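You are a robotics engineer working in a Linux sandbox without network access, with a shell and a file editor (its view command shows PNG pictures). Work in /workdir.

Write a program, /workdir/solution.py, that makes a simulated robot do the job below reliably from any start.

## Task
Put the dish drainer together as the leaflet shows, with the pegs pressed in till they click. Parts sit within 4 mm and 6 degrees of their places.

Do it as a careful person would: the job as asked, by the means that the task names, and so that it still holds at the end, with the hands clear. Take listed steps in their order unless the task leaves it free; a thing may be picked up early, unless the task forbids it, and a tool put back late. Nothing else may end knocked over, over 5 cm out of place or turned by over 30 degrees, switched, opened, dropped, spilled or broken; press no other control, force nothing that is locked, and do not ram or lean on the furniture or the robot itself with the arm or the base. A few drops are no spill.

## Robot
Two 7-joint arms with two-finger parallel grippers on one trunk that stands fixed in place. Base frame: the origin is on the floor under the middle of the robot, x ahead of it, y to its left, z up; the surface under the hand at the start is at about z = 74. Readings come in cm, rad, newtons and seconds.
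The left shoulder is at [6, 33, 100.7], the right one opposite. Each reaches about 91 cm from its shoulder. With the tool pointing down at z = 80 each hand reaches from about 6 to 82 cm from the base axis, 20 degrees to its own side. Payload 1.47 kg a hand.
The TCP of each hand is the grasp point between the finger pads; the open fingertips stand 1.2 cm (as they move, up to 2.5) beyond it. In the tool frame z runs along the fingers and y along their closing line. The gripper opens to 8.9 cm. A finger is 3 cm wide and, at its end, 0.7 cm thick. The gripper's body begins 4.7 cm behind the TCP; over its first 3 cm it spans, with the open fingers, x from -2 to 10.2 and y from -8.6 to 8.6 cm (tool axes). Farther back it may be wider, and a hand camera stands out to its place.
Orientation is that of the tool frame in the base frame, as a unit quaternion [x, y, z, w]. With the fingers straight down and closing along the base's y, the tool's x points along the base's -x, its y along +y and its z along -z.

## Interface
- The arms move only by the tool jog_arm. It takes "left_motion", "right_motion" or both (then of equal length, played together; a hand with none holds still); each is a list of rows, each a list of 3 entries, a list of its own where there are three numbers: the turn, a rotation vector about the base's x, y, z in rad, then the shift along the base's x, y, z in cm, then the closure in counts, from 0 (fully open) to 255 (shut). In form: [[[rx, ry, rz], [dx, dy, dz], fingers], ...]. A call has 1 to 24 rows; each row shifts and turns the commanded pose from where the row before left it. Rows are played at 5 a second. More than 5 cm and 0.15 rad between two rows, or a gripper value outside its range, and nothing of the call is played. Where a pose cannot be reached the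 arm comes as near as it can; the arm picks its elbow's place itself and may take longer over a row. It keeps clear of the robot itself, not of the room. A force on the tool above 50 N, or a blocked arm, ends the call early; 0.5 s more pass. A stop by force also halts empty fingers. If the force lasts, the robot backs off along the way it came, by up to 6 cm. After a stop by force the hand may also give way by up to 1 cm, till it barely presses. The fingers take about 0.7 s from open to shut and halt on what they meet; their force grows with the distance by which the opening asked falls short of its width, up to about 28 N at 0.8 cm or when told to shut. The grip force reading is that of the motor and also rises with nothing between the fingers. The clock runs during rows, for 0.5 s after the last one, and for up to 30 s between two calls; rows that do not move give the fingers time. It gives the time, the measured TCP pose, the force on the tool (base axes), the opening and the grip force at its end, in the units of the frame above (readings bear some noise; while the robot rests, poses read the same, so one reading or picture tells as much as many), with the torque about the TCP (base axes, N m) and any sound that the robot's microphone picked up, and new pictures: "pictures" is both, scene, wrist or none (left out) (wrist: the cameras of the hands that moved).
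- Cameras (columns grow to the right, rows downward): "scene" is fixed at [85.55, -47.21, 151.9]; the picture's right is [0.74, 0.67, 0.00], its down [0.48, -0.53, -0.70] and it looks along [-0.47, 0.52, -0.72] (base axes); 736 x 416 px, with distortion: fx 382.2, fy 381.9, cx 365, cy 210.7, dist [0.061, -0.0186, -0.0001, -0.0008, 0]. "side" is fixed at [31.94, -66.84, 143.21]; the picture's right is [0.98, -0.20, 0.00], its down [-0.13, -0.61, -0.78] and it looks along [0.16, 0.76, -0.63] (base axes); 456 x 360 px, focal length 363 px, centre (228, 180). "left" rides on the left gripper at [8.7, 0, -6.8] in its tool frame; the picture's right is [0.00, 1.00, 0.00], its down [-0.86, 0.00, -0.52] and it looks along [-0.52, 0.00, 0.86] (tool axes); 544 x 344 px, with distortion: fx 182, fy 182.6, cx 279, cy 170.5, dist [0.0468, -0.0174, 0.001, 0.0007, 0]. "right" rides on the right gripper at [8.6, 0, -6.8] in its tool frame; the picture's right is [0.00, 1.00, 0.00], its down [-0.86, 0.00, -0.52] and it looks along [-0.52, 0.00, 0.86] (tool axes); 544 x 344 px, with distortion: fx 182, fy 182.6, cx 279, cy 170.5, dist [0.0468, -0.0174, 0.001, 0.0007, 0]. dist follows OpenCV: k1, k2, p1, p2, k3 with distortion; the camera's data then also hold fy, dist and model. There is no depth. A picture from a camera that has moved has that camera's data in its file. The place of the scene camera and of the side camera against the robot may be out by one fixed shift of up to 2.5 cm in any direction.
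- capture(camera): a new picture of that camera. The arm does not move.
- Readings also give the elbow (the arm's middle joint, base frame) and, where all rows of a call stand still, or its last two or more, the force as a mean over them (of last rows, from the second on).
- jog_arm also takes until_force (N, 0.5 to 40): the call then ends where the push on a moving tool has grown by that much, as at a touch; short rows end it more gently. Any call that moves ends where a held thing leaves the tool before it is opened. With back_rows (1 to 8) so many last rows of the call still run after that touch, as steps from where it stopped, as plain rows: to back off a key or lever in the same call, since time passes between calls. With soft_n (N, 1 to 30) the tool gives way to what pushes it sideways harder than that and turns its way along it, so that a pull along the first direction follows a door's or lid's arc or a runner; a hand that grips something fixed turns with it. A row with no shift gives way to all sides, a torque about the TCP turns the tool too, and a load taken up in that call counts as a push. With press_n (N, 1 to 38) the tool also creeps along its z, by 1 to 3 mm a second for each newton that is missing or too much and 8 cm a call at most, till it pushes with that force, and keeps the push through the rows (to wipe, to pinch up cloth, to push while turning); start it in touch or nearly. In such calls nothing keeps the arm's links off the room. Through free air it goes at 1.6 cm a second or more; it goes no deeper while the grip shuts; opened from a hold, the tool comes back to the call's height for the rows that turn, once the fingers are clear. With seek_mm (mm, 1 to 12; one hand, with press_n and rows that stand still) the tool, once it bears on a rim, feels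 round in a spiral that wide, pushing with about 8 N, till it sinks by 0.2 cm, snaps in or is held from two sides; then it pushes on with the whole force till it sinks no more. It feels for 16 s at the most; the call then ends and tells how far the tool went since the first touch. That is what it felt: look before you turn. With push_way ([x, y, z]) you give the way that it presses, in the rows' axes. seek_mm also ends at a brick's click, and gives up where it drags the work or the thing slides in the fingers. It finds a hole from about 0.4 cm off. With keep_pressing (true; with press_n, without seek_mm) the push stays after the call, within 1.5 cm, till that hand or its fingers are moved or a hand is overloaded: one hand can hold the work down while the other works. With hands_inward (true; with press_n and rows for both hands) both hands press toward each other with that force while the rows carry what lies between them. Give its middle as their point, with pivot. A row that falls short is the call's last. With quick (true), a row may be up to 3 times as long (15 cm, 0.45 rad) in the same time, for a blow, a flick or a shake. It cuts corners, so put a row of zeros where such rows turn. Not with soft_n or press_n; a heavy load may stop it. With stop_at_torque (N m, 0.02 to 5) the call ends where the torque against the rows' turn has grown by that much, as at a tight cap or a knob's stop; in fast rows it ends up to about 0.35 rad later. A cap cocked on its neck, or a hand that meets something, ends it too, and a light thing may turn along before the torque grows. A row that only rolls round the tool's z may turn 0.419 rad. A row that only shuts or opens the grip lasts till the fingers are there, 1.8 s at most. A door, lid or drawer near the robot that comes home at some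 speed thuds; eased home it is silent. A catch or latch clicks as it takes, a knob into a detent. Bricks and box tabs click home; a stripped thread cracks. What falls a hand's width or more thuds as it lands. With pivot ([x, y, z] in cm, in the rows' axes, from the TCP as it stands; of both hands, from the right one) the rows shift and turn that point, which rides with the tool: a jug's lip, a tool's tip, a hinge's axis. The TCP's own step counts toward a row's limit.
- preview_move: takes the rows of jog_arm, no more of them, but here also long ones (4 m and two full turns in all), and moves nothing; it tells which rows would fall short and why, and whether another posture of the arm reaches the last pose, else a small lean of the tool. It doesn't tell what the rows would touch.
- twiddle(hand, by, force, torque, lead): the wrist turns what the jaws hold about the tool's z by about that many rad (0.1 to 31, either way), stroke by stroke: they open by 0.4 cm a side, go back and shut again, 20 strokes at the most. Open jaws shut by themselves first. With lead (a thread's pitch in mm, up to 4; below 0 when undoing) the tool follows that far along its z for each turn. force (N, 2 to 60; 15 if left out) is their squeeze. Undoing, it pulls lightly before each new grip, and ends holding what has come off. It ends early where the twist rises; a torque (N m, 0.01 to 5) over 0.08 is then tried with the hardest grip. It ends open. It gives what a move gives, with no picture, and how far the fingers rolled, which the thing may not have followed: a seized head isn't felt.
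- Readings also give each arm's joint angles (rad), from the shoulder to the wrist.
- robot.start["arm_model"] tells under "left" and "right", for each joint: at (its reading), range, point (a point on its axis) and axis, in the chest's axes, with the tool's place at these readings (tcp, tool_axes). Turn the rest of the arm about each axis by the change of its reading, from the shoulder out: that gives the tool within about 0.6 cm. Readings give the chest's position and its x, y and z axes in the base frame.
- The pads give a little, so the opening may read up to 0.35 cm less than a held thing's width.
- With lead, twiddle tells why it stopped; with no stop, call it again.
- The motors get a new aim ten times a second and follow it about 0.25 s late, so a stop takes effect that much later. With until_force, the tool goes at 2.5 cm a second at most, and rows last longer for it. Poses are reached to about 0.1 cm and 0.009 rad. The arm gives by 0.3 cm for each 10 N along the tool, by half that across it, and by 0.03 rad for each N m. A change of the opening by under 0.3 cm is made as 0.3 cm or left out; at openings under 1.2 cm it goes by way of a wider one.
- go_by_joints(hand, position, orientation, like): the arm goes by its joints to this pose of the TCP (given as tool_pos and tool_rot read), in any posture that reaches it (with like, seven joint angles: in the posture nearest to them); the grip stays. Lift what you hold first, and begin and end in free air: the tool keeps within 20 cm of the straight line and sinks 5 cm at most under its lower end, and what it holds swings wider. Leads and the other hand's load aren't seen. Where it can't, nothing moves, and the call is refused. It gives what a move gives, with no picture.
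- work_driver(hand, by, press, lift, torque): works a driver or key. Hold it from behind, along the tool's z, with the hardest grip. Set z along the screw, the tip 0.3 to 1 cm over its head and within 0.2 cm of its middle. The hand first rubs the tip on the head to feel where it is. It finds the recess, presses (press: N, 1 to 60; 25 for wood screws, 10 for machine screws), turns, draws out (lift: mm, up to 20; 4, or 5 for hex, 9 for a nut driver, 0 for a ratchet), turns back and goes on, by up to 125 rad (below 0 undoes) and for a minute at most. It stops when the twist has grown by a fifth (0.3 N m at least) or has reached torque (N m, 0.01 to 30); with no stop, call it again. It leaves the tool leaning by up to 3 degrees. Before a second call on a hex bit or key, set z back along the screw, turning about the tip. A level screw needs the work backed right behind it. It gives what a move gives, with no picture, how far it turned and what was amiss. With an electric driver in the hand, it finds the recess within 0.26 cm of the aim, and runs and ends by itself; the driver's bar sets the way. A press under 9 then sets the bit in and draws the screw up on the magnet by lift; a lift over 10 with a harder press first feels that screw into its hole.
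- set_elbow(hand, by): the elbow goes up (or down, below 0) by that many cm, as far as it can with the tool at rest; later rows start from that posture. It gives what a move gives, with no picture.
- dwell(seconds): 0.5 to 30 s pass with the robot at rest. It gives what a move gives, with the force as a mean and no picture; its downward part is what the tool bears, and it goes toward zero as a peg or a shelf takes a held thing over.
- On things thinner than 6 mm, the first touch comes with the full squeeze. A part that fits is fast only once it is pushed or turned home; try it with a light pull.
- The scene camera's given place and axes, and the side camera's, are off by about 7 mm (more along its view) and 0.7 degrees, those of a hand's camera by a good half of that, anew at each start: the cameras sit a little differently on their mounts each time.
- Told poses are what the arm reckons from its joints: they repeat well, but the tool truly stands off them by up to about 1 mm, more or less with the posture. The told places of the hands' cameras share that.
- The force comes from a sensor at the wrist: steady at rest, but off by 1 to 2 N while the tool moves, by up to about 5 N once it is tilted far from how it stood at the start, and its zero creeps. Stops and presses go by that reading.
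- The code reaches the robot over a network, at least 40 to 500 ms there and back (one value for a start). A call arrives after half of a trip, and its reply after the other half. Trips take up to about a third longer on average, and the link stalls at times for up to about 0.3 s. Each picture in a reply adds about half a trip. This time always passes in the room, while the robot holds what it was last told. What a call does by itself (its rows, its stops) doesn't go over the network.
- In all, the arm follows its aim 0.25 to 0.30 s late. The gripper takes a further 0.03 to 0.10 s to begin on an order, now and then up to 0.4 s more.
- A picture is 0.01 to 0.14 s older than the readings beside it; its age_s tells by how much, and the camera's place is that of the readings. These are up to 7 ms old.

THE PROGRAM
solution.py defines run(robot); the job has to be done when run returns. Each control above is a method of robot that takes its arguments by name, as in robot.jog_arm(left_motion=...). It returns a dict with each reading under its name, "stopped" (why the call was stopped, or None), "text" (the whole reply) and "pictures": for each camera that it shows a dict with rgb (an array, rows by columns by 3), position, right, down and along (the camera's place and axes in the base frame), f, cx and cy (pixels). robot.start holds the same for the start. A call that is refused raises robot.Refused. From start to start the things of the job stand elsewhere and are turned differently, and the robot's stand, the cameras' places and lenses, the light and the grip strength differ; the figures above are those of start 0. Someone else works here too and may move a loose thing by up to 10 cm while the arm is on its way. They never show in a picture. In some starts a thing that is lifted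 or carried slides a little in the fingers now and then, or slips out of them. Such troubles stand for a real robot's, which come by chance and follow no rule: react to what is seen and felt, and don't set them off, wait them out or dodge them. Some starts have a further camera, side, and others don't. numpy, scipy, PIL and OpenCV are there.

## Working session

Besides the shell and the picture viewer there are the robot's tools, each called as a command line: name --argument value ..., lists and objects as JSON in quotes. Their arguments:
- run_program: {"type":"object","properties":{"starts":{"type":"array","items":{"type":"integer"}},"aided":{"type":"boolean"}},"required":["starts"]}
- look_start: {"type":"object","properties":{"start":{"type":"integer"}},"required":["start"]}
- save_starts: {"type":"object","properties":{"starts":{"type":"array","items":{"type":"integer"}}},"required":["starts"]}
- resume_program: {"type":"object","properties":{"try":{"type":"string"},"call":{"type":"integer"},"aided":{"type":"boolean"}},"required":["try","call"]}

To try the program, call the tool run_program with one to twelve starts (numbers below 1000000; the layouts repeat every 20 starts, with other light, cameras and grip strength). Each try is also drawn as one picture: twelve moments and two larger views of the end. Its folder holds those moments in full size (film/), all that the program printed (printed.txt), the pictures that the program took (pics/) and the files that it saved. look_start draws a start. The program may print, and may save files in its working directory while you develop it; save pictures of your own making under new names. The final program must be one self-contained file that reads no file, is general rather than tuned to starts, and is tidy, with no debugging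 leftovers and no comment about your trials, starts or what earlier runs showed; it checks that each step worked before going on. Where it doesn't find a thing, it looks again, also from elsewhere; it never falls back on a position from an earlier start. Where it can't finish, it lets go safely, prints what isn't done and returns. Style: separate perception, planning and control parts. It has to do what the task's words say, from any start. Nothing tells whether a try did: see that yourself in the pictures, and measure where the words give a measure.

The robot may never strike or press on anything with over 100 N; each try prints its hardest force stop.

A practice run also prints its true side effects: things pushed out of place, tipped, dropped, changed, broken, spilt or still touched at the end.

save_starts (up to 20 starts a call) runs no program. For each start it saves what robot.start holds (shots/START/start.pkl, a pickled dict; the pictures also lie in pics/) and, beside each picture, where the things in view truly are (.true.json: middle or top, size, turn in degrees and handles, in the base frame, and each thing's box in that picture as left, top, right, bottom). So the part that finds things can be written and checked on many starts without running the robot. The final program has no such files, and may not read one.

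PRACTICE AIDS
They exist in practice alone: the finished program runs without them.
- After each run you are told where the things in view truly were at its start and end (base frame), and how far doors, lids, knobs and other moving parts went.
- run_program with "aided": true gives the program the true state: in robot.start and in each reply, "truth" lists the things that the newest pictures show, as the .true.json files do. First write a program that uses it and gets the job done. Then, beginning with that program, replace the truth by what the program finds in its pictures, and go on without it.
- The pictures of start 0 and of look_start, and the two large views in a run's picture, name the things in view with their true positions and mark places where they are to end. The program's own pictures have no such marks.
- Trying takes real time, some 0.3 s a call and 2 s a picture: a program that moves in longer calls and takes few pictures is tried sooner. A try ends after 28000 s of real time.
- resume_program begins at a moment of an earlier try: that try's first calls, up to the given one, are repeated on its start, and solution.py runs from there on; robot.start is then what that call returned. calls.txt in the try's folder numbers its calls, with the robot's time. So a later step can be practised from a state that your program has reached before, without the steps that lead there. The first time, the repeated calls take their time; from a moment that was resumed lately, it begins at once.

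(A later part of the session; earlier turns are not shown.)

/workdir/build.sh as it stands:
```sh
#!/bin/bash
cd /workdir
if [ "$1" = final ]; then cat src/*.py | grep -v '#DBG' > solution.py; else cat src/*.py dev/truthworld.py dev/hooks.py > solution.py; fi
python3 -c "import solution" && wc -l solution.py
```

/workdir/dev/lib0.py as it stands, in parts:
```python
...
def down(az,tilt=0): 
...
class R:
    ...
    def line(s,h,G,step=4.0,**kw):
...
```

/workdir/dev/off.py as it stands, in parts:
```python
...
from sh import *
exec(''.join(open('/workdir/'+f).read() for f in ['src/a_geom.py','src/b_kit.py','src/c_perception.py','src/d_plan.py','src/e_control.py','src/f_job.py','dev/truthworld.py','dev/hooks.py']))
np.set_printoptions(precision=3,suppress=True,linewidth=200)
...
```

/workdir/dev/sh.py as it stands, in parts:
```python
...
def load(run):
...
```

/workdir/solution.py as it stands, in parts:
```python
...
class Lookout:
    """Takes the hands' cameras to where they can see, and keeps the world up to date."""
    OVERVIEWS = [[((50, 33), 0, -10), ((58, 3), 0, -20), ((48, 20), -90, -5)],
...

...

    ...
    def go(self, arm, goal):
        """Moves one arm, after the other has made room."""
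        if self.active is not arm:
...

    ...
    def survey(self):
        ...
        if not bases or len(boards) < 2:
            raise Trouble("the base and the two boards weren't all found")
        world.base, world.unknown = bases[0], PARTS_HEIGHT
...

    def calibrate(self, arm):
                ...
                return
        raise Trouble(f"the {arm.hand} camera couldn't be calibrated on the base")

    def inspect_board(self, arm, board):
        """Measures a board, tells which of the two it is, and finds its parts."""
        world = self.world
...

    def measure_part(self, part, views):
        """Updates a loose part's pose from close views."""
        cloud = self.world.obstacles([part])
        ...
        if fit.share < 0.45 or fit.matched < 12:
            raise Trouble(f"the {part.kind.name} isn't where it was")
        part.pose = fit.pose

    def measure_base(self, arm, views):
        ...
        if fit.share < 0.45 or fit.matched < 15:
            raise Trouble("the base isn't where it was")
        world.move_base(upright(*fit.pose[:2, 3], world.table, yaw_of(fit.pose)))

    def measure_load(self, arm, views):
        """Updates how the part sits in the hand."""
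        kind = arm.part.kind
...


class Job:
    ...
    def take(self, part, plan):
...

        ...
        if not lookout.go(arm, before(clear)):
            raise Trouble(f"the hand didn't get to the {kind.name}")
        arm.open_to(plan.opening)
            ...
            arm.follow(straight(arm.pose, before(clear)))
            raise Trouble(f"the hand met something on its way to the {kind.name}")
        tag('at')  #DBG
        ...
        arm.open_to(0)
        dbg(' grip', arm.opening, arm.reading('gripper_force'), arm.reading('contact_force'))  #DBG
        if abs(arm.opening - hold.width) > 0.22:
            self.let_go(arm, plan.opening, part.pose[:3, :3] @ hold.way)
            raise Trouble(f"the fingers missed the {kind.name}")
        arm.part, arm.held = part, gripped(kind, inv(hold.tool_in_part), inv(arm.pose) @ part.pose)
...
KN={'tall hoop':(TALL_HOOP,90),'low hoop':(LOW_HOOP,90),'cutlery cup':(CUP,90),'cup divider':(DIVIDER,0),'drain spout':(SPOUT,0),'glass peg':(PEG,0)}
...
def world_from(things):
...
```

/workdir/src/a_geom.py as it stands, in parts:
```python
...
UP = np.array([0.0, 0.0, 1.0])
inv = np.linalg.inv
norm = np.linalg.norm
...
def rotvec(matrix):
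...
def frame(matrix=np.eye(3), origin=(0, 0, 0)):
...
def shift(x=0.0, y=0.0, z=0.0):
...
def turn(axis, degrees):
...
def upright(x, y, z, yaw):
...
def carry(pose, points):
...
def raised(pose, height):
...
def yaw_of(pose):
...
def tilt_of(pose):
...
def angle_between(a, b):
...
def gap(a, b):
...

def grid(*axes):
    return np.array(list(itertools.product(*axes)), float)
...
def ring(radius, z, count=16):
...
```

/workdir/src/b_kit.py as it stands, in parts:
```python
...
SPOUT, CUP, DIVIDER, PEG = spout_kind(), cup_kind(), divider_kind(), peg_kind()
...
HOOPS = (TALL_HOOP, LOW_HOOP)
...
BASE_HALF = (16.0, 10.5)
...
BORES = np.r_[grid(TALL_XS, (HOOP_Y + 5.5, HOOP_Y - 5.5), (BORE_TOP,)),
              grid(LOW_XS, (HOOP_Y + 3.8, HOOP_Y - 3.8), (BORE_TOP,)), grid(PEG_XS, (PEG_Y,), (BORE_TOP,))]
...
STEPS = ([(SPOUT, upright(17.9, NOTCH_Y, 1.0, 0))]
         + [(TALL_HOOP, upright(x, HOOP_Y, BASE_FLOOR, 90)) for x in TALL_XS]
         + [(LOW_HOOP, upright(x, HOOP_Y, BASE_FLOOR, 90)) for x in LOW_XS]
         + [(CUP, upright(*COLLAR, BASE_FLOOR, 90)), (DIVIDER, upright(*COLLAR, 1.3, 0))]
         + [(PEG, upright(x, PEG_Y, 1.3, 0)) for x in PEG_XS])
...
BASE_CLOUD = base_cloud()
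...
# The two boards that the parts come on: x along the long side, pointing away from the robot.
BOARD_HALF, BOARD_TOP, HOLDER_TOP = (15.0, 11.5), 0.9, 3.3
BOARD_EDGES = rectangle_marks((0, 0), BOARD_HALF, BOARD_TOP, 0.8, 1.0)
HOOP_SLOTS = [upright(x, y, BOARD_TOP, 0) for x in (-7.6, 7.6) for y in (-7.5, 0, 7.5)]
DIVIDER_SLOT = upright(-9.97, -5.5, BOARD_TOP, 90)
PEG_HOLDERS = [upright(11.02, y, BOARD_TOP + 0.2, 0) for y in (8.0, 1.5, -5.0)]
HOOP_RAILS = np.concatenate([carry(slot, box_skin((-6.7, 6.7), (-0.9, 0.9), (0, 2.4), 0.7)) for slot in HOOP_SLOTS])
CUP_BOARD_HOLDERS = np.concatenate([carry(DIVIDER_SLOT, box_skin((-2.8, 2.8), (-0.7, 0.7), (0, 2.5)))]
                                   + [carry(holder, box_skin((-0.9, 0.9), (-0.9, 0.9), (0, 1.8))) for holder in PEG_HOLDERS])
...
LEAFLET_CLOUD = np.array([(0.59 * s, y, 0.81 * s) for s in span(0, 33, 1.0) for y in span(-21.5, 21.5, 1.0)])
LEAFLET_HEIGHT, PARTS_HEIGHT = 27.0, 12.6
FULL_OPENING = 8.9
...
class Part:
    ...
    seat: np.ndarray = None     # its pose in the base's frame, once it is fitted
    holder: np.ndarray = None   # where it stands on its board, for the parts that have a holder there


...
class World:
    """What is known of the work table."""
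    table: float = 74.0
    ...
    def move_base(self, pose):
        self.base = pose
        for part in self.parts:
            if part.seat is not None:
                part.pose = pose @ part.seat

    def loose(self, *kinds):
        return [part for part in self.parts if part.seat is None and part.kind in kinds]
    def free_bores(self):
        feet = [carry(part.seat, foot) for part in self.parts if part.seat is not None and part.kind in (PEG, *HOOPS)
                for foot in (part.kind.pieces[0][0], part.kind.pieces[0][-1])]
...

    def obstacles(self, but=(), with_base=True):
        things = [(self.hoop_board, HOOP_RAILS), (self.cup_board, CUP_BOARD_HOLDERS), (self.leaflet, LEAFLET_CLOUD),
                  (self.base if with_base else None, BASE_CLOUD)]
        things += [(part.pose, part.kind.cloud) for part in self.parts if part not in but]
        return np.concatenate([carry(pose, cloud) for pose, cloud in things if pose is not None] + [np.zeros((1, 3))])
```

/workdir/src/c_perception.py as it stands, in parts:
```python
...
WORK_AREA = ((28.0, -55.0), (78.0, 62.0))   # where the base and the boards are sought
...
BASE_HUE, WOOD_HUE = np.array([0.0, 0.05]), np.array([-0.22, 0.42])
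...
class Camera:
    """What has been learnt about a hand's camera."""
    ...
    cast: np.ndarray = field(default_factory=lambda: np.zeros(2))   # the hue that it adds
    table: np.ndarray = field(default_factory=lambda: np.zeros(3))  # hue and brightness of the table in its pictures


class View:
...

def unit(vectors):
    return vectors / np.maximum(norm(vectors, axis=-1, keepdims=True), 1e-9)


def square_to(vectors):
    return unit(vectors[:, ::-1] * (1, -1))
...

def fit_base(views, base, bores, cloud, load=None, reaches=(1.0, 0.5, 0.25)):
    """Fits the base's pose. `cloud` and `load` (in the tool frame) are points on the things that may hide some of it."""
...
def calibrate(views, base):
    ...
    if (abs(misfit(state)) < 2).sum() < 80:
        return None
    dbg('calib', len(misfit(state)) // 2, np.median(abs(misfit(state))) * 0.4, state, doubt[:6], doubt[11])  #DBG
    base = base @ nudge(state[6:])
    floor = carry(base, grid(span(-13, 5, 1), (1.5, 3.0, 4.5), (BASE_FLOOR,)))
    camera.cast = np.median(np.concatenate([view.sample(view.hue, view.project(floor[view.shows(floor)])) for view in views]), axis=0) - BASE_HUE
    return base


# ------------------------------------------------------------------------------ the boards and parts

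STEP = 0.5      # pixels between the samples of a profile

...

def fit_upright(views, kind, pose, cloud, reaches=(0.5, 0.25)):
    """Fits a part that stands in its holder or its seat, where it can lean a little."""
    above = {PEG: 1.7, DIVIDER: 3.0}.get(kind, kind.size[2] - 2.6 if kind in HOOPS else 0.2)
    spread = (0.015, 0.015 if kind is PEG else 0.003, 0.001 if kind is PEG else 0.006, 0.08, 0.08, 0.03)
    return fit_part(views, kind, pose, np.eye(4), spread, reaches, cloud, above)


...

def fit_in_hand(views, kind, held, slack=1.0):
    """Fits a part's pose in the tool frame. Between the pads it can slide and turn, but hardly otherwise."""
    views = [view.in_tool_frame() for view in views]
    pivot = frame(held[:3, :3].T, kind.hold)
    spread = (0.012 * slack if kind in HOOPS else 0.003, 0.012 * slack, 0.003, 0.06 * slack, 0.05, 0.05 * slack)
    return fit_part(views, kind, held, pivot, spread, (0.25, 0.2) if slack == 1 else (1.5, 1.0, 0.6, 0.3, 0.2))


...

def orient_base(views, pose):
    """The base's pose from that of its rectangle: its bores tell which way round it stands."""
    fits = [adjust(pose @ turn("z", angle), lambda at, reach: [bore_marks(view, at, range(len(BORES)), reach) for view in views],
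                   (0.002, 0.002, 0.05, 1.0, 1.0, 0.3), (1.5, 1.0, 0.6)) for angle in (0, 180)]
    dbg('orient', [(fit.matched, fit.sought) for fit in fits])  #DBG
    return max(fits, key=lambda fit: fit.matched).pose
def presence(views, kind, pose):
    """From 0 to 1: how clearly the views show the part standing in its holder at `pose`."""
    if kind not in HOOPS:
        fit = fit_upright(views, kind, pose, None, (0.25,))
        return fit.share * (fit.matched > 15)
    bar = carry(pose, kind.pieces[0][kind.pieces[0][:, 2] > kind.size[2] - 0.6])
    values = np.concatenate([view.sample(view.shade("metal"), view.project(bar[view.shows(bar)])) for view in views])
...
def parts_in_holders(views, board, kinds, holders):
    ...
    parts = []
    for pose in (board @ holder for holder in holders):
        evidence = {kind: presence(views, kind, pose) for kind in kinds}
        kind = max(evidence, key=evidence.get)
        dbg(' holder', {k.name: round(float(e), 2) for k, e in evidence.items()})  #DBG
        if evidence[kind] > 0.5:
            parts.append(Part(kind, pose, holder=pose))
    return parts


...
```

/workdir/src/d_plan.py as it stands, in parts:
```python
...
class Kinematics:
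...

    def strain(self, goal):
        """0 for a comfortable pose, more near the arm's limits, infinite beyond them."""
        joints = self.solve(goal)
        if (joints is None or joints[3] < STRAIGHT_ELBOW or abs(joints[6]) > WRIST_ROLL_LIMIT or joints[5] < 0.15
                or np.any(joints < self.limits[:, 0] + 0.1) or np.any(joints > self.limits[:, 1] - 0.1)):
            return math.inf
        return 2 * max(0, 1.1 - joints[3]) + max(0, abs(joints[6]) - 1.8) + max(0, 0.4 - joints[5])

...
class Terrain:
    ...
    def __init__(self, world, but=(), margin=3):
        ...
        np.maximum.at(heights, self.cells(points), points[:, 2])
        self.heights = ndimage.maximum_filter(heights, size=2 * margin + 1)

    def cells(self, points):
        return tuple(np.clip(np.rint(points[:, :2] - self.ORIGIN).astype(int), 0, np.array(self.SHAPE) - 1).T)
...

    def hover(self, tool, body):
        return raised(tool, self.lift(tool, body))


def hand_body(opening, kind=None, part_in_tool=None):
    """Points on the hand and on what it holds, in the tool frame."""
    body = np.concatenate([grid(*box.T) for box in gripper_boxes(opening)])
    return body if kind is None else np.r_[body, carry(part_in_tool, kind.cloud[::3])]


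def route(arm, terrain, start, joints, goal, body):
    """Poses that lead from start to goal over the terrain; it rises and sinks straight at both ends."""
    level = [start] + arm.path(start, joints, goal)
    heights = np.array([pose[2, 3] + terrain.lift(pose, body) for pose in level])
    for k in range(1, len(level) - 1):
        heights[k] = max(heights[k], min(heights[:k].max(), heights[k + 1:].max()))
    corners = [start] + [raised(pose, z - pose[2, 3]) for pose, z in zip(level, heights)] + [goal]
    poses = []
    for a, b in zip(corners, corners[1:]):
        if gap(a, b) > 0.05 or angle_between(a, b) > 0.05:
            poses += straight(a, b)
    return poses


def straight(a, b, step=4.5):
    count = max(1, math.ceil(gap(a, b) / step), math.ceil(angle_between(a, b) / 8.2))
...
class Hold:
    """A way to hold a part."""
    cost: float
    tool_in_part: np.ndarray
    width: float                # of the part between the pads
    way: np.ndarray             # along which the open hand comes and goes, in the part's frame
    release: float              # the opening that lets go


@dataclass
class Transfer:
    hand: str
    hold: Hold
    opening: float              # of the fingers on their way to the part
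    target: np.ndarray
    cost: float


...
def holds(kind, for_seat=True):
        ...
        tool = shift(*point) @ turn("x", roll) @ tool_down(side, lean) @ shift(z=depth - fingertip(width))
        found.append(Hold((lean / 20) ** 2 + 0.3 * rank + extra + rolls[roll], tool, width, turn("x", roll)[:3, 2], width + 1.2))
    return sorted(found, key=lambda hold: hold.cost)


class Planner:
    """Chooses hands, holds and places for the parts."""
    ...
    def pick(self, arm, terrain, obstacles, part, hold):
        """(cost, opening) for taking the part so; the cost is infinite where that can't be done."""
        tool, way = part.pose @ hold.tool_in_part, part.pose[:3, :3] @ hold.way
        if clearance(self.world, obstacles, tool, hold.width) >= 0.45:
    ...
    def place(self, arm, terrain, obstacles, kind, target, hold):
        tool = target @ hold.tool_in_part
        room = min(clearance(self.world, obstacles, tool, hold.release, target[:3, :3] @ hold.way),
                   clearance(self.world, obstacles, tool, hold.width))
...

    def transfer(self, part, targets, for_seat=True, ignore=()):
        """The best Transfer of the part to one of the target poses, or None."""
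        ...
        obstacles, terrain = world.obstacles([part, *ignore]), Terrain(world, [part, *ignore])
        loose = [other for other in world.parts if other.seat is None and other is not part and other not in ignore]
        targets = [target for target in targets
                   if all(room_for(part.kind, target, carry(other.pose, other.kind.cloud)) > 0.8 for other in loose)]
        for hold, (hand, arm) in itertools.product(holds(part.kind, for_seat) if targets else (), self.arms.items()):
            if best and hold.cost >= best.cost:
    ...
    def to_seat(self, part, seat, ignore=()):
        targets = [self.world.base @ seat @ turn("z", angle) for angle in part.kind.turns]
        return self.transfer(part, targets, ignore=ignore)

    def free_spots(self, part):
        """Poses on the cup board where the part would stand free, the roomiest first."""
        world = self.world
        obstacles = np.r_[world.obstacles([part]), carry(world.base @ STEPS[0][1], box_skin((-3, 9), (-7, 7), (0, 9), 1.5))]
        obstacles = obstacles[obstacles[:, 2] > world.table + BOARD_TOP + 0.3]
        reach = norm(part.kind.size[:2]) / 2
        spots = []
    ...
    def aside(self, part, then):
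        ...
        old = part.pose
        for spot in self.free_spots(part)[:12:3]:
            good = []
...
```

View /tmp/a.png

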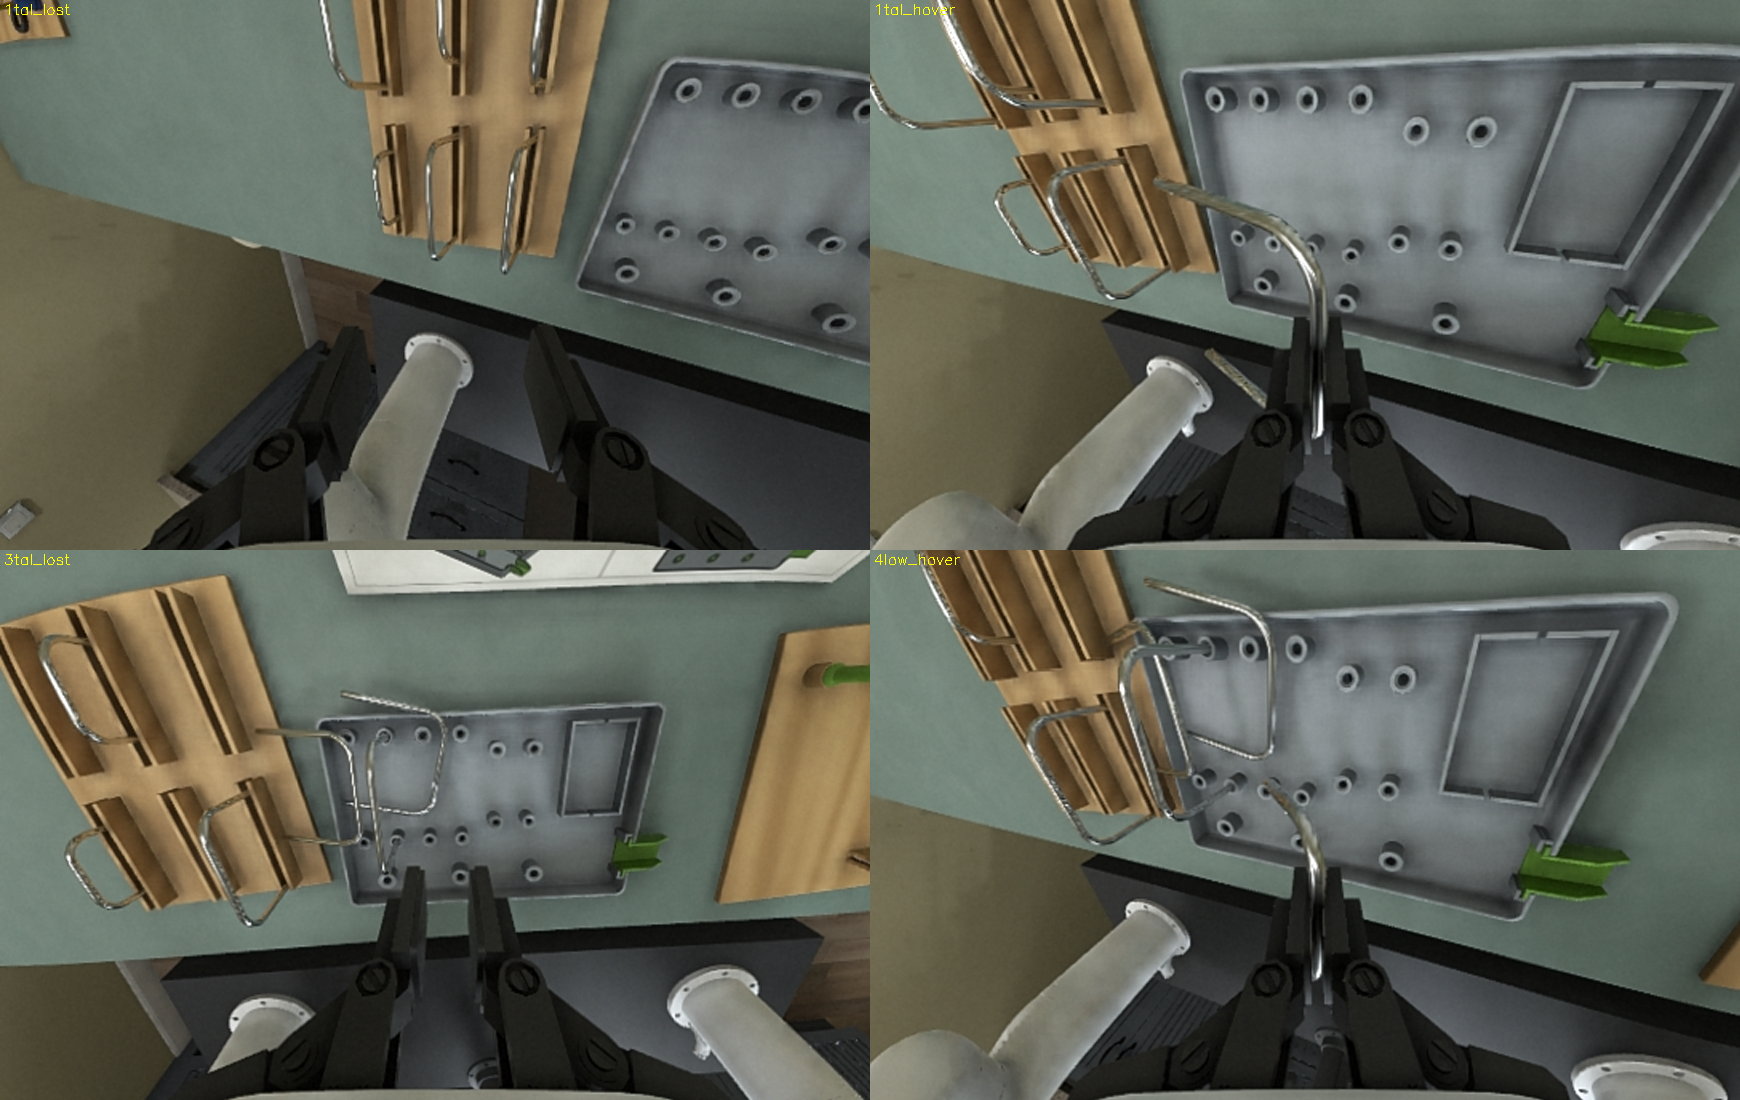

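```bash
cd /workdir; cp -r src /tmp/src_v1; python3 - <<'E'
import re
def sub(f,a,b,n=1):
    s=open(f).read(); assert a in s,(f,a); open(f,'w').write(s.replace(a,b,n))
P='src/c_perception.py'
sub(P,'''def fit_upright(views, kind, pose, cloud, reaches=(0.5, 0.25)):
    """Fits a part that stands in its holder or its seat, where it can lean a little."""
    above = {PEG: 1.7, DIVIDER: 3.0}.get(kind, kind.size[2] - 2.6 if kind in HOOPS else 0.2)
    spread = (0.015, 0.015 if kind is PEG else 0.003, 0.001 if kind is PEG else 0.006, 0.08, 0.08, 0.03)
    return fit_part(views, kind, pose, np.eye(4), spread, reaches, cloud, above)
''','''def likelier(expected, *others):
    """The fit near the expected pose, unless another one is clearly better."""
    best = max(others, key=lambda fit: fit.matched * fit.share)
    return best if best.matched * best.share > 1.4 * expected.matched * expected.share + 3 else expected


def fit_upright(views, kind, pose, cloud):
    """Fits a part that stands in its holder or its seat, where it can lean, and slide along a slot."""
    above = {PEG: 1.7, DIVIDER: 3.0}.get(kind, kind.size[2] - 2.6 if kind in HOOPS else 0.2)
    spread = np.array((0.015, 0.015, 0.001, 0.08, 0.08, 0.03) if kind is PEG else (0.015, 0.003, 0.006, 0.08, 0.08, 0.03))
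    wide = spread * ((5, 5, 1, 1, 1, 1) if kind is PEG else (5, 1, 1, 8, 1, 1))
    return likelier(fit_part(views, kind, pose, np.eye(4), spread, (0.5, 0.25), cloud, above),
                    fit_part(views, kind, pose, np.eye(4), wide, (1.3, 0.9, 0.5, 0.25), cloud, above))
''')
sub(P,'''def fit_in_hand(views, kind, held, slack=1.0):
    """Fits a part's pose in the tool frame. Between the pads it can slide and turn, but hardly otherwise."""
    views = [view.in_tool_frame() for view in views]
    pivot = frame(held[:3, :3].T, kind.hold)
    spread = (0.012 * slack if kind in HOOPS else 0.003, 0.012 * slack, 0.003, 0.06 * slack, 0.05, 0.05 * slack)
    return fit_part(views, kind, held, pivot, spread, (0.25, 0.2) if slack == 1 else (1.5, 1.0, 0.6, 0.3, 0.2))
''','''def fit_in_hand(view, kind, held):
    """Fits a part's pose in the tool frame. Between the pads it can slide and turn, and a hoop can roll."""
    views, pivot = [view.in_tool_frame()], frame(held[:3, :3].T, kind.hold)
    spread = np.array((0.012 if kind in HOOPS else 0.003, 0.012, 0.003, 0.06, 0.05, 0.05))
    wide = spread * (10 if kind in HOOPS else 1, 10, 1, 10, 1, 10)
    expected = fit_part(views, kind, held, pivot, spread, (0.25, 0.2))
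    rolls = range(-72, 73, 12) if kind in HOOPS and expected.share < 0.6 else (0,)
    starts = [held @ shift(*kind.hold) @ turn("x", roll) @ inv(shift(*kind.hold)) for roll in rolls]
    others = [fit_part(views, kind, start, pivot, wide, (1.2, 0.8, 0.5, 0.3, 0.2)) for start in starts]
    dbg_fits(held, kind, expected, others)  #DBG
    return likelier(expected, *others)
''')
sub(P,'''    if kind not in HOOPS:
        fit = fit_upright(views, kind, pose, None, (0.25,))
        return fit.share * (fit.matched > 15)
''','''    if kind not in HOOPS:
        fit = fit_part(views, kind, pose, np.eye(4), (0.01, 0.01, 0.001, 0.08, 0.08, 0.03), (0.4, 0.25), above=3.0)
        return fit.share * (fit.matched > 15)
''')
sub(P,'''    for pose in (board @ holder for holder in holders):
        evidence = {kind: presence(views, kind, pose) for kind in kinds}
        kind = max(evidence, key=evidence.get)
        dbg(' holder', {k.name: round(float(e), 2) for k, e in evidence.items()})  #DBG
        if evidence[kind] > 0.5:
            parts.append(Part(kind, pose, holder=pose))
    return parts
''','''    for holder in holders:
        guesses = [(kind, board @ holder @ turn(axis, lean), 0.1 * bool(lean)) for kind in kinds
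                   for axis, lean in (("x", 0), ("x", 4), ("x", -4), ("y", 4), ("y", -4))[:5 if kind is PEG else 3]]
        evidence = [presence(views, kind, pose) - doubt for kind, pose, doubt in guesses]
        dbg(' holder', [kind.name for kind in kinds], np.array(evidence))  #DBG
        if max(evidence) > 0.5:
            parts.append(Part(*guesses[np.argmax(evidence)][:2], in_holder=True))
    return parts
''')
sub(P,'''def orient_base(views, pose):
    """The base's pose from that of its rectangle: its bores tell which way round it stands."""
    fits = [adjust(pose @ turn("z", angle), lambda at, reach: [bore_marks(view, at, range(len(BORES)), reach) for view in views],
                   (0.002, 0.002, 0.05, 1.0, 1.0, 0.3), (1.5, 1.0, 0.6)) for angle in (0, 180)]
''','''def orient_base(views, pose):
    """The empty base's pose from that of its rectangle: its bores tell which way round it stands."""
    fits = [adjust(pose @ turn("z", angle), lambda at, reach: [bore_marks(view, at, range(len(BORES)), reach) for view in views],
                   (0.002, 0.002, 0.05, 1.0, 1.0, 0.3), (1.5, 1.0, 0.6)) for angle in (0, 180)]
''')
sub(P,'''    table: np.ndarray = field(default_factory=lambda: np.zeros(3))  # hue and brightness of the table in its pictures
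''','''    table: np.ndarray = field(default_factory=lambda: np.zeros(3))  # hue and brightness of the table in its pictures
    calibrated: bool = False
''')
sub(P,'''axis=0) - BASE_HUE
    return base''','''axis=0) - BASE_HUE
    camera.calibrated = True
    return base''')
K='src/b_kit.py'
sub(K,'''    holder: np.ndarray = None   # where it stands on its board, for the parts that have a holder there
''','''    in_holder: bool = False
''')
sub(K,'''    """What is known of the work table."""''','''    """What is known of the work table. A part that a hand holds isn't among the parts."""''')
sub(K,'''    def loose(self, *kinds):''','''    def flat(self, pose):
        return upright(*pose[:2, 3], self.table, yaw_of(pose))

    def seated(self):
        return [part for part in self.parts if part.seat is not None]

    def loose(self, *kinds):''')
sub(K,'''        self.base = pose
        for part in self.parts:
            if part.seat is not None:
                part.pose = pose @ part.seat
''','''        self.base = self.flat(pose)
        for part in self.seated():
            part.pose = self.base @ part.seat
''')
sub(K,'''for part in self.parts if part.seat is not None and part.kind in (PEG, *HOOPS)''','''for part in self.seated() if part.kind in (PEG, *HOOPS)''')
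sub(K,'''    def obstacles(self, but=(), with_base=True):
        things = [(self.hoop_board, HOOP_RAILS), (self.cup_board, CUP_BOARD_HOLDERS), (self.leaflet, LEAFLET_CLOUD),
                  (self.base if with_base else None, BASE_CLOUD)]
        things += [(part.pose, part.kind.cloud) for part in self.parts if part not in but]
        return np.concatenate([carry(pose, cloud) for pose, cloud in things if pose is not None] + [np.zeros((1, 3))])
''','''    def free_holders(self, kind):
        board, holders = ((self.hoop_board, HOOP_SLOTS) if kind in HOOPS
                          else (self.cup_board, {PEG: PEG_HOLDERS, DIVIDER: [DIVIDER_SLOT]}.get(kind, [])))
        return [board @ holder for holder in holders if all(gap(part.pose, board @ holder) > 3 for part in self.parts)]

    def part_cloud(self, but=()):
        return np.concatenate([carry(part.pose, part.kind.cloud) for part in self.parts if part not in but] + [np.zeros((1, 3))])

    def obstacles(self, but=()):
        things = [(self.hoop_board, HOOP_RAILS), (self.cup_board, CUP_BOARD_HOLDERS), (self.leaflet, LEAFLET_CLOUD), (self.base, BASE_CLOUD)]
        return np.concatenate([carry(pose, cloud) for pose, cloud in things if pose is not None] + [self.part_cloud(but)])
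''')
sub('src/a_geom.py','''def grid(*axes):''','''def unit(vectors):
    return vectors / np.maximum(norm(vectors, axis=-1, keepdims=True), 1e-9)


def grid(*axes):''')
sub(P,'''def unit(vectors):
    return vectors / np.maximum(norm(vectors, axis=-1, keepdims=True), 1e-9)


''','')
D='src/d_plan.py'
sub(D,'''        self.heights = ndimage.maximum_filter(heights, size=2 * margin + 1)
''','''        self.heights = ndimage.maximum_filter(heights, size=2 * margin + 1)
        self.ceiling = world.table + PARTS_HEIGHT + 1.0
''')
sub(D,'''    def hover(self, tool, body):
        return raised(tool, self.lift(tool, body))
''','''    def hover(self, tool, body):
        return raised(tool, self.lift(tool, body))

    def cruise(self, arm, tool, body):
        """The tool raised, as far as the arm reaches, till it would pass over any part, wherever that has been put."""
        low = self.hover(tool, body)
        for rise in np.arange(self.ceiling - carry(low, body)[:, 2].min(), 0, -2.0):
            if arm.reaches(raised(low, rise)):
                return raised(low, rise)
        return low
''')
sub(D,'''    def strain(self, goal):
        """0 for a comfortable pose, more near the arm's limits, infinite beyond them."""
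        joints = self.solve(goal)
        if (joints is None or joints[3] < STRAIGHT_ELBOW or abs(joints[6]) > WRIST_ROLL_LIMIT or joints[5] < 0.15
                or np.any(joints < self.limits[:, 0] + 0.1) or np.any(joints > self.limits[:, 1] - 0.1)):
            return math.inf
''','''    def allows(self, joints):
        return (joints is not None and joints[3] > STRAIGHT_ELBOW and joints[5] > 0.15
                and np.all(joints > self.limits[:, 0] + 0.1) and np.all(joints < self.limits[:, 1] - 0.1))

    def reaches(self, goal):
        return self.allows(self.solve(goal))

    def strain(self, goal):
        """0 for a comfortable pose, more near the arm's limits, infinite beyond them."""
        joints = self.solve(goal)
        if not self.allows(joints) or abs(joints[6]) > WRIST_ROLL_LIMIT:
            return math.inf
''')
s=open(D).read()
a=s.index('def route('); b=s.index('def straight(')
s=s[:a]+'''def route(arm, terrain, start, joints, goal, body):
    """Poses that lead from start, straight up and then over the terrain, to above the goal."""
    level = [start] + arm.path(start, joints, goal)
    far = abs(carry(start, body) - carry(goal, body))[:, :2].max() > 6
    heights = np.array([(terrain.cruise(arm, pose, body) if far else terrain.hover(pose, body))[2, 3] for pose in level])
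    corners = [start] + [raised(pose, z - pose[2, 3]) for pose, z in zip(level, heights)]
    poses = []
    for a, b in zip(corners, corners[1:]):
        if gap(a, b) > 0.05 or angle_between(a, b) > 0.05:
            poses += straight(a, b)
    return poses


'''+s[b:]
s=s.replace('''    corners = [start] + [raised(pose, z - pose[2, 3]) for pose, z in zip(level, heights)]
''','''    for k in range(1, len(level) - 1):
        if arm.reaches(raised(level[k], min(heights[:k].max(), heights[k + 1:].max()) - level[k][2, 3])):
            heights[k] = max(heights[k], min(heights[:k].max(), heights[k + 1:].max()))
    corners = [start] + [raised(pose, z - pose[2, 3]) for pose, z in zip(level, heights)]
''')
s=s.replace('''    cost: float
    tool_in_part: np.ndarray
    width: float                # of the part between the pads
    way: np.ndarray             # along which the open hand comes and goes, in the part's frame
    release: float              # the opening that lets go
''','''    tool_in_part: np.ndarray
    width: float                # of the part between the pads
    cost: float = 0.0

    @property
    def release(self):
        """The opening that lets go."""
        return self.width + 1.2

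    def way(self, pose):
        """Along which the open hand leaves the part at `pose`: upward, but square to the closing line."""
        closing = (pose @ self.tool_in_part)[:3, 1]
        return unit(UP - closing[2] * closing)
''')
s=s.replace('''        found.append(Hold((lean / 20) ** 2 + 0.3 * rank + extra + rolls[roll], tool, width, turn("x", roll)[:3, 2], width + 1.2))
''','''        if width == kind.width or rank == 0:
            found.append(Hold(tool, width, (lean / 20) ** 2 + 0.3 * rank + extra + rolls[roll]))
''')
s=s.replace("part.pose @ hold.tool_in_part, part.pose[:3, :3] @ hold.way","part.pose @ hold.tool_in_part, hold.way(part.pose)")
s=s.replace("hold.release, target[:3, :3] @ hold.way)","hold.release, hold.way(target))")
s=s.replace('''        loose = [other for other in world.parts if other.seat is None and other is not part and other not in ignore]
        targets = [target for target in targets
                   if all(room_for(part.kind, target, carry(other.pose, other.kind.cloud)) > 0.8 for other in loose)]
''','''        targets = self.unblocked(part.kind, targets, [part, *ignore])
''')
s=s.replace('''    def transfer(self, part, targets''','''    def unblocked(self, kind, targets, ignore=()):
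        """The targets that no loose part is in the way of."""
        loose = self.world.part_cloud([*self.world.seated(), *ignore])
        return [target for target in targets if room_for(kind, target, loose) > 0.8]

    def best_target(self, arm, targets):
        """Of some poses, the one that the arm can best bring its load to as it holds it now, or None."""
        obstacles, terrain = self.world.obstacles(), Terrain(self.world)
        targets = self.unblocked(arm.load, targets)
        costs = [self.place(arm, terrain, obstacles, arm.load, target, arm.hold) for target in targets]
        return targets[np.argmin(costs)] if min(costs, default=math.inf) < math.inf else None

    def transfer(self, part, targets''')
s=s.replace('''        targets = [self.world.base @ seat @ turn("z", angle) for angle in part.kind.turns]
        return self.transfer(part, targets, ignore=ignore)
''','''        return self.transfer(part, alike(part.kind, self.world.base @ seat), ignore=ignore)
''')
s=s.replace('''class Planner:''','''def alike(kind, pose):
    """The poses in which a part looks as it does in this one."""
    return [pose @ turn("z", angle) for angle in kind.turns]


class Planner:''')
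s=s.replace('''    def free_spots(self, part):
        """Poses on the cup board where the part would stand free, the roomiest first."""''','''    def free_spots(self, kind, but=()):
        """Poses on the cup board where a part would stand free, the roomiest first."""''')
s=s.replace("np.r_[world.obstacles([part]), carry(world.base @ STEPS","np.r_[world.obstacles(but), carry(world.base @ STEPS")
s=s.replace("reach = norm(part.kind.size[:2]) / 2","reach = norm(kind.size[:2]) / 2")
s=s.replace("self.free_spots(part)[:12:3]","self.free_spots(part.kind, [part])[:12:3]")
s=s.replace('''        return None




def viewpoint''','''        return None

    def resting_place(self, arm):
        """Where the arm can put its load away: a free holder, or else a free spot. None if there is no such place."""
        kind = arm.load
        if kind in (CUP, SPOUT):
            return self.best_target(arm, [spot @ turn("z", angle) for spot in self.free_spots(kind)[:12:3] for angle in range(0, 360, 45)])
        return self.best_target(arm, [pose for holder in self.world.free_holders(kind) for pose in alike(kind, holder)])


def viewpoint''')
open(D,'w').write(s)
E
cat > src/e_control.py <<'E'

# ========================================================================================= control

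ROWS_PER_CALL = 24
SHUT = 255
GRIP_TOLERANCE = 0.22       # between the opening and the width of what is held


class Trouble(Exception):
    """A step didn't work out; the text says how."""


class Link:
    """The robot and its latest readings."""

    def __init__(self, robot):
        self.robot, self.readings = robot, robot.start

    def call(self, control, **arguments):
        """Returns why the call was stopped, or None."""
        try:
            self.readings = getattr(self.robot, control)(**arguments)
        except self.robot.Refused as refusal:
            raise Trouble(f"the robot refused a move: {refusal}")
        dbg_call(self, control, arguments)  #DBG
        return self.readings["stopped"]


class Arm(Kinematics):
    """One arm with its gripper and its camera."""

    def __init__(self, link, hand):
        super().__init__(link.robot.start, hand)
        self.link, self.hand = link, hand
        self.camera = Camera()
        self.closure = 0
        self.load, self.hold = None, None       # the Kind of part that the hand holds, and its Hold
        self.side = math.copysign(1, self.shoulder[1])

    def reading(self, name):
        return np.array(self.link.readings[f"{self.hand}_{name}"], float)

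    @property
    def pose(self):
        return frame(Rotation.from_quat(self.reading("tool_rot")).as_matrix(), self.reading("tool_pos"))

    @property
    def joints(self):
        return self.reading("joint angles")

    @property
    def opening(self):
        return float(self.reading("opening"))

    @property
    def held(self):
        """The load's pose in the tool frame."""
        return inv(self.hold.tool_in_part)

    @property
    def body(self):
        return hand_body(self.opening, self.load, self.load and self.held)

    def jog(self, steps, **options):
        """Plays (turn, shift) steps. Returns why they were stopped, or None."""
        rows = [[np.asarray(swing, float).tolist(), np.asarray(step, float).tolist(), self.closure] for swing, step in steps]
        for first in range(0, len(rows), ROWS_PER_CALL):
            stopped = self.link.call("jog_arm", **{f"{self.hand}_motion": rows[first:first + ROWS_PER_CALL]}, **options)
            if self.load and self.opening < self.hold.width - GRIP_TOLERANCE:
                lost, self.load = self.load, None
                raise Trouble(f"the {lost.name} slipped out of the fingers")
            if stopped:
                return stopped
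        return None

    def follow(self, poses, **options):
        return self.jog([(rotvec(b @ inv(a)), b[:3, 3] - a[:3, 3]) for a, b in zip([self.pose] + poses, poses)], **options)

    def slide(self, vector, step=4.5, **options):
        """Shifts the tool without turning it."""
        count = max(1, math.ceil(norm(vector) / step))
        return self.jog([(np.zeros(3), np.asarray(vector) / count)] * count, **options)

    def wait(self, rows=1, **options):
        return self.jog([(np.zeros(3), np.zeros(3))] * rows, **options)

    def travel(self, goal, terrain):
        """Goes to the goal over the terrain, feeling its way on the last stretch down. True if it got there."""
        body = self.body
        for _ in range(3):
            if abs(self.joints[2]) > 0.5 and terrain.lift(self.pose, body) == 0:
                self.link.call("set_elbow", hand=self.hand, by=30)
            self.follow(route(self, terrain, self.pose, self.joints, goal, body))
            above = self.pose
            if norm((above - goal)[:2, 3]) > 3 or angle_between(above, goal) > 8:
                continue
            if gap(above, goal) > 0.3 and self.follow(straight(above, goal, 1.5), until_force=6):
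                self.follow(straight(self.pose, above))
                raise Trouble(f"the {self.hand} hand met something on its way down")
            if gap(self.pose, goal) < 0.4 and angle_between(self.pose, goal) < 1.5:
                return True
        dbg('  short', self.hand, goal[:3, 3], self.pose[:3, 3], angle_between(self.pose, goal), self.joints)  #DBG
        return False

    def settle(self, goal, point=(0, 0, 0), tolerance=0.035):
        """Brings a point of the tool frame exactly over where it is at the goal."""
        for _ in range(3):
            if angle_between(self.pose, goal) < 0.45 and gap(self.pose, goal) < 1.0:
                break
            self.follow(straight(self.pose, goal, 2.0))
        for _ in range(6):
            error = carry(goal, point) - carry(self.pose, point)
            if norm(error[:2]) < tolerance:
                break
            self.slide(error + (0.15 * UP if norm(error) < 0.13 else 0))

    def feel_down(self, depth, force=3.0, step=0.2):
        """Sinks by `depth`, or till the tool meets something. True if it met something."""
        return self.slide(-depth * UP, step, until_force=force) is not None

    def seek(self):
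        """Feels round on a rim for the way in."""
        self.wait(2, press_n=9, seek_mm=5, push_way=(-UP).tolist())

    def open_to(self, opening):
        self.load = None
        self.closure = int(np.clip(round(SHUT * (1 - opening / FULL_OPENING)), 0, SHUT))
        self.wait()

    def look(self):
        picture = self.link.robot.capture(camera=self.hand)["pictures"][self.hand]
        dbg_shot(self, picture)  #DBG
        return View(picture, self.pose, self.opening, self.camera)

E
cat > src/f_job.py <<'E'

# ========================================================================================= the job

def facing_like(pose, earlier):
    """A rectangle's pose, turned half round if that is more like its earlier one."""
    return pose if earlier is None or angle_between(pose, earlier) < 90 else pose @ turn("z", 180)


class Lookout:
    """Takes the hands' cameras to where they can see, and keeps the world up to date."""
    # For the left hand, and mirrored for the right: the place looked at, the camera's azimuth and its slant.
    OVERVIEWS = [[((50, 33), 0, -10), ((58, 3), 0, -20), ((48, 20), -90, -5)],
                 [((45, 45), 20, 0), ((48, 8), -45, -10), ((66, 18), 0, -25)]]

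    def __init__(self, world, arms):
        self.world, self.arms = world, arms
        self.active = None

    def park(self, arm):
        arm.travel(shift(24, 52 * arm.side, self.world.table + 34) @ tool_down(45 * arm.side), Terrain(self.world))

    def go(self, arm, goal):
        """Moves one arm, after the other has made room."""
        if self.active is not arm:
            for other in self.arms.values():
                if other is not arm:
                    self.park(other)
            self.active = arm
        return arm.travel(goal, Terrain(self.world))

    def tour(self, arm, poses):
        if poses and angle_between(arm.pose, poses[-1]) < angle_between(arm.pose, poses[0]):
            poses = poses[::-1]
        views = []
        for pose in poses:
            self.go(arm, pose)
            views.append(arm.look())
        return views

    def around(self, arm, targets, distance, count, slants=(20,)):
        return self.tour(arm, viewpoints(arm, Terrain(self.world), arm.body, targets, distance, count, slants))

    def nearest(self, point):
        return min(self.arms.values(), key=lambda arm: norm(arm.shoulder[:2] - point[:2]))

    def missing(self):
        """The kinds of which a part is neither known to be on the table nor in a hand."""
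        known = [part.kind for part in self.world.parts] + [arm.load for arm in self.arms.values()]
        kinds = [kind for kind, _ in STEPS]
        return [kind for kind in dict.fromkeys(kinds) if known.count(kind) < kinds.count(kind)]

    def survey(self):
        """Finds the base, the boards, the leaflet and the loose parts anew."""
        world = self.world
        world.unknown = LEAFLET_HEIGHT
        base, boards = self.overview()
        world.parts, world.unknown = world.seated(), PARTS_HEIGHT
        world.move_base(facing_like(base, world.base))
        arms = list(self.arms.values())[::-1]
        for arm in arms:
            if not arm.camera.calibrated:
                self.calibrate(arm)
            elif arm is arms[0]:
                tag('rebase')  #DBG
                self.measure_base(arm, self.around(arm, [carry(world.base, (0, 0, 2))], 24, 3), (1.5, 1.0, 0.5, 0.25))
            for board in boards:
                if self.nearest(board[:3, 3]) is arm:
                    self.inspect_board(arm, board)
        if world.hoop_board is None or world.cup_board is None:
            raise Trouble("the two boards couldn't be told apart")
        self.search_table()
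        world.unknown = 0
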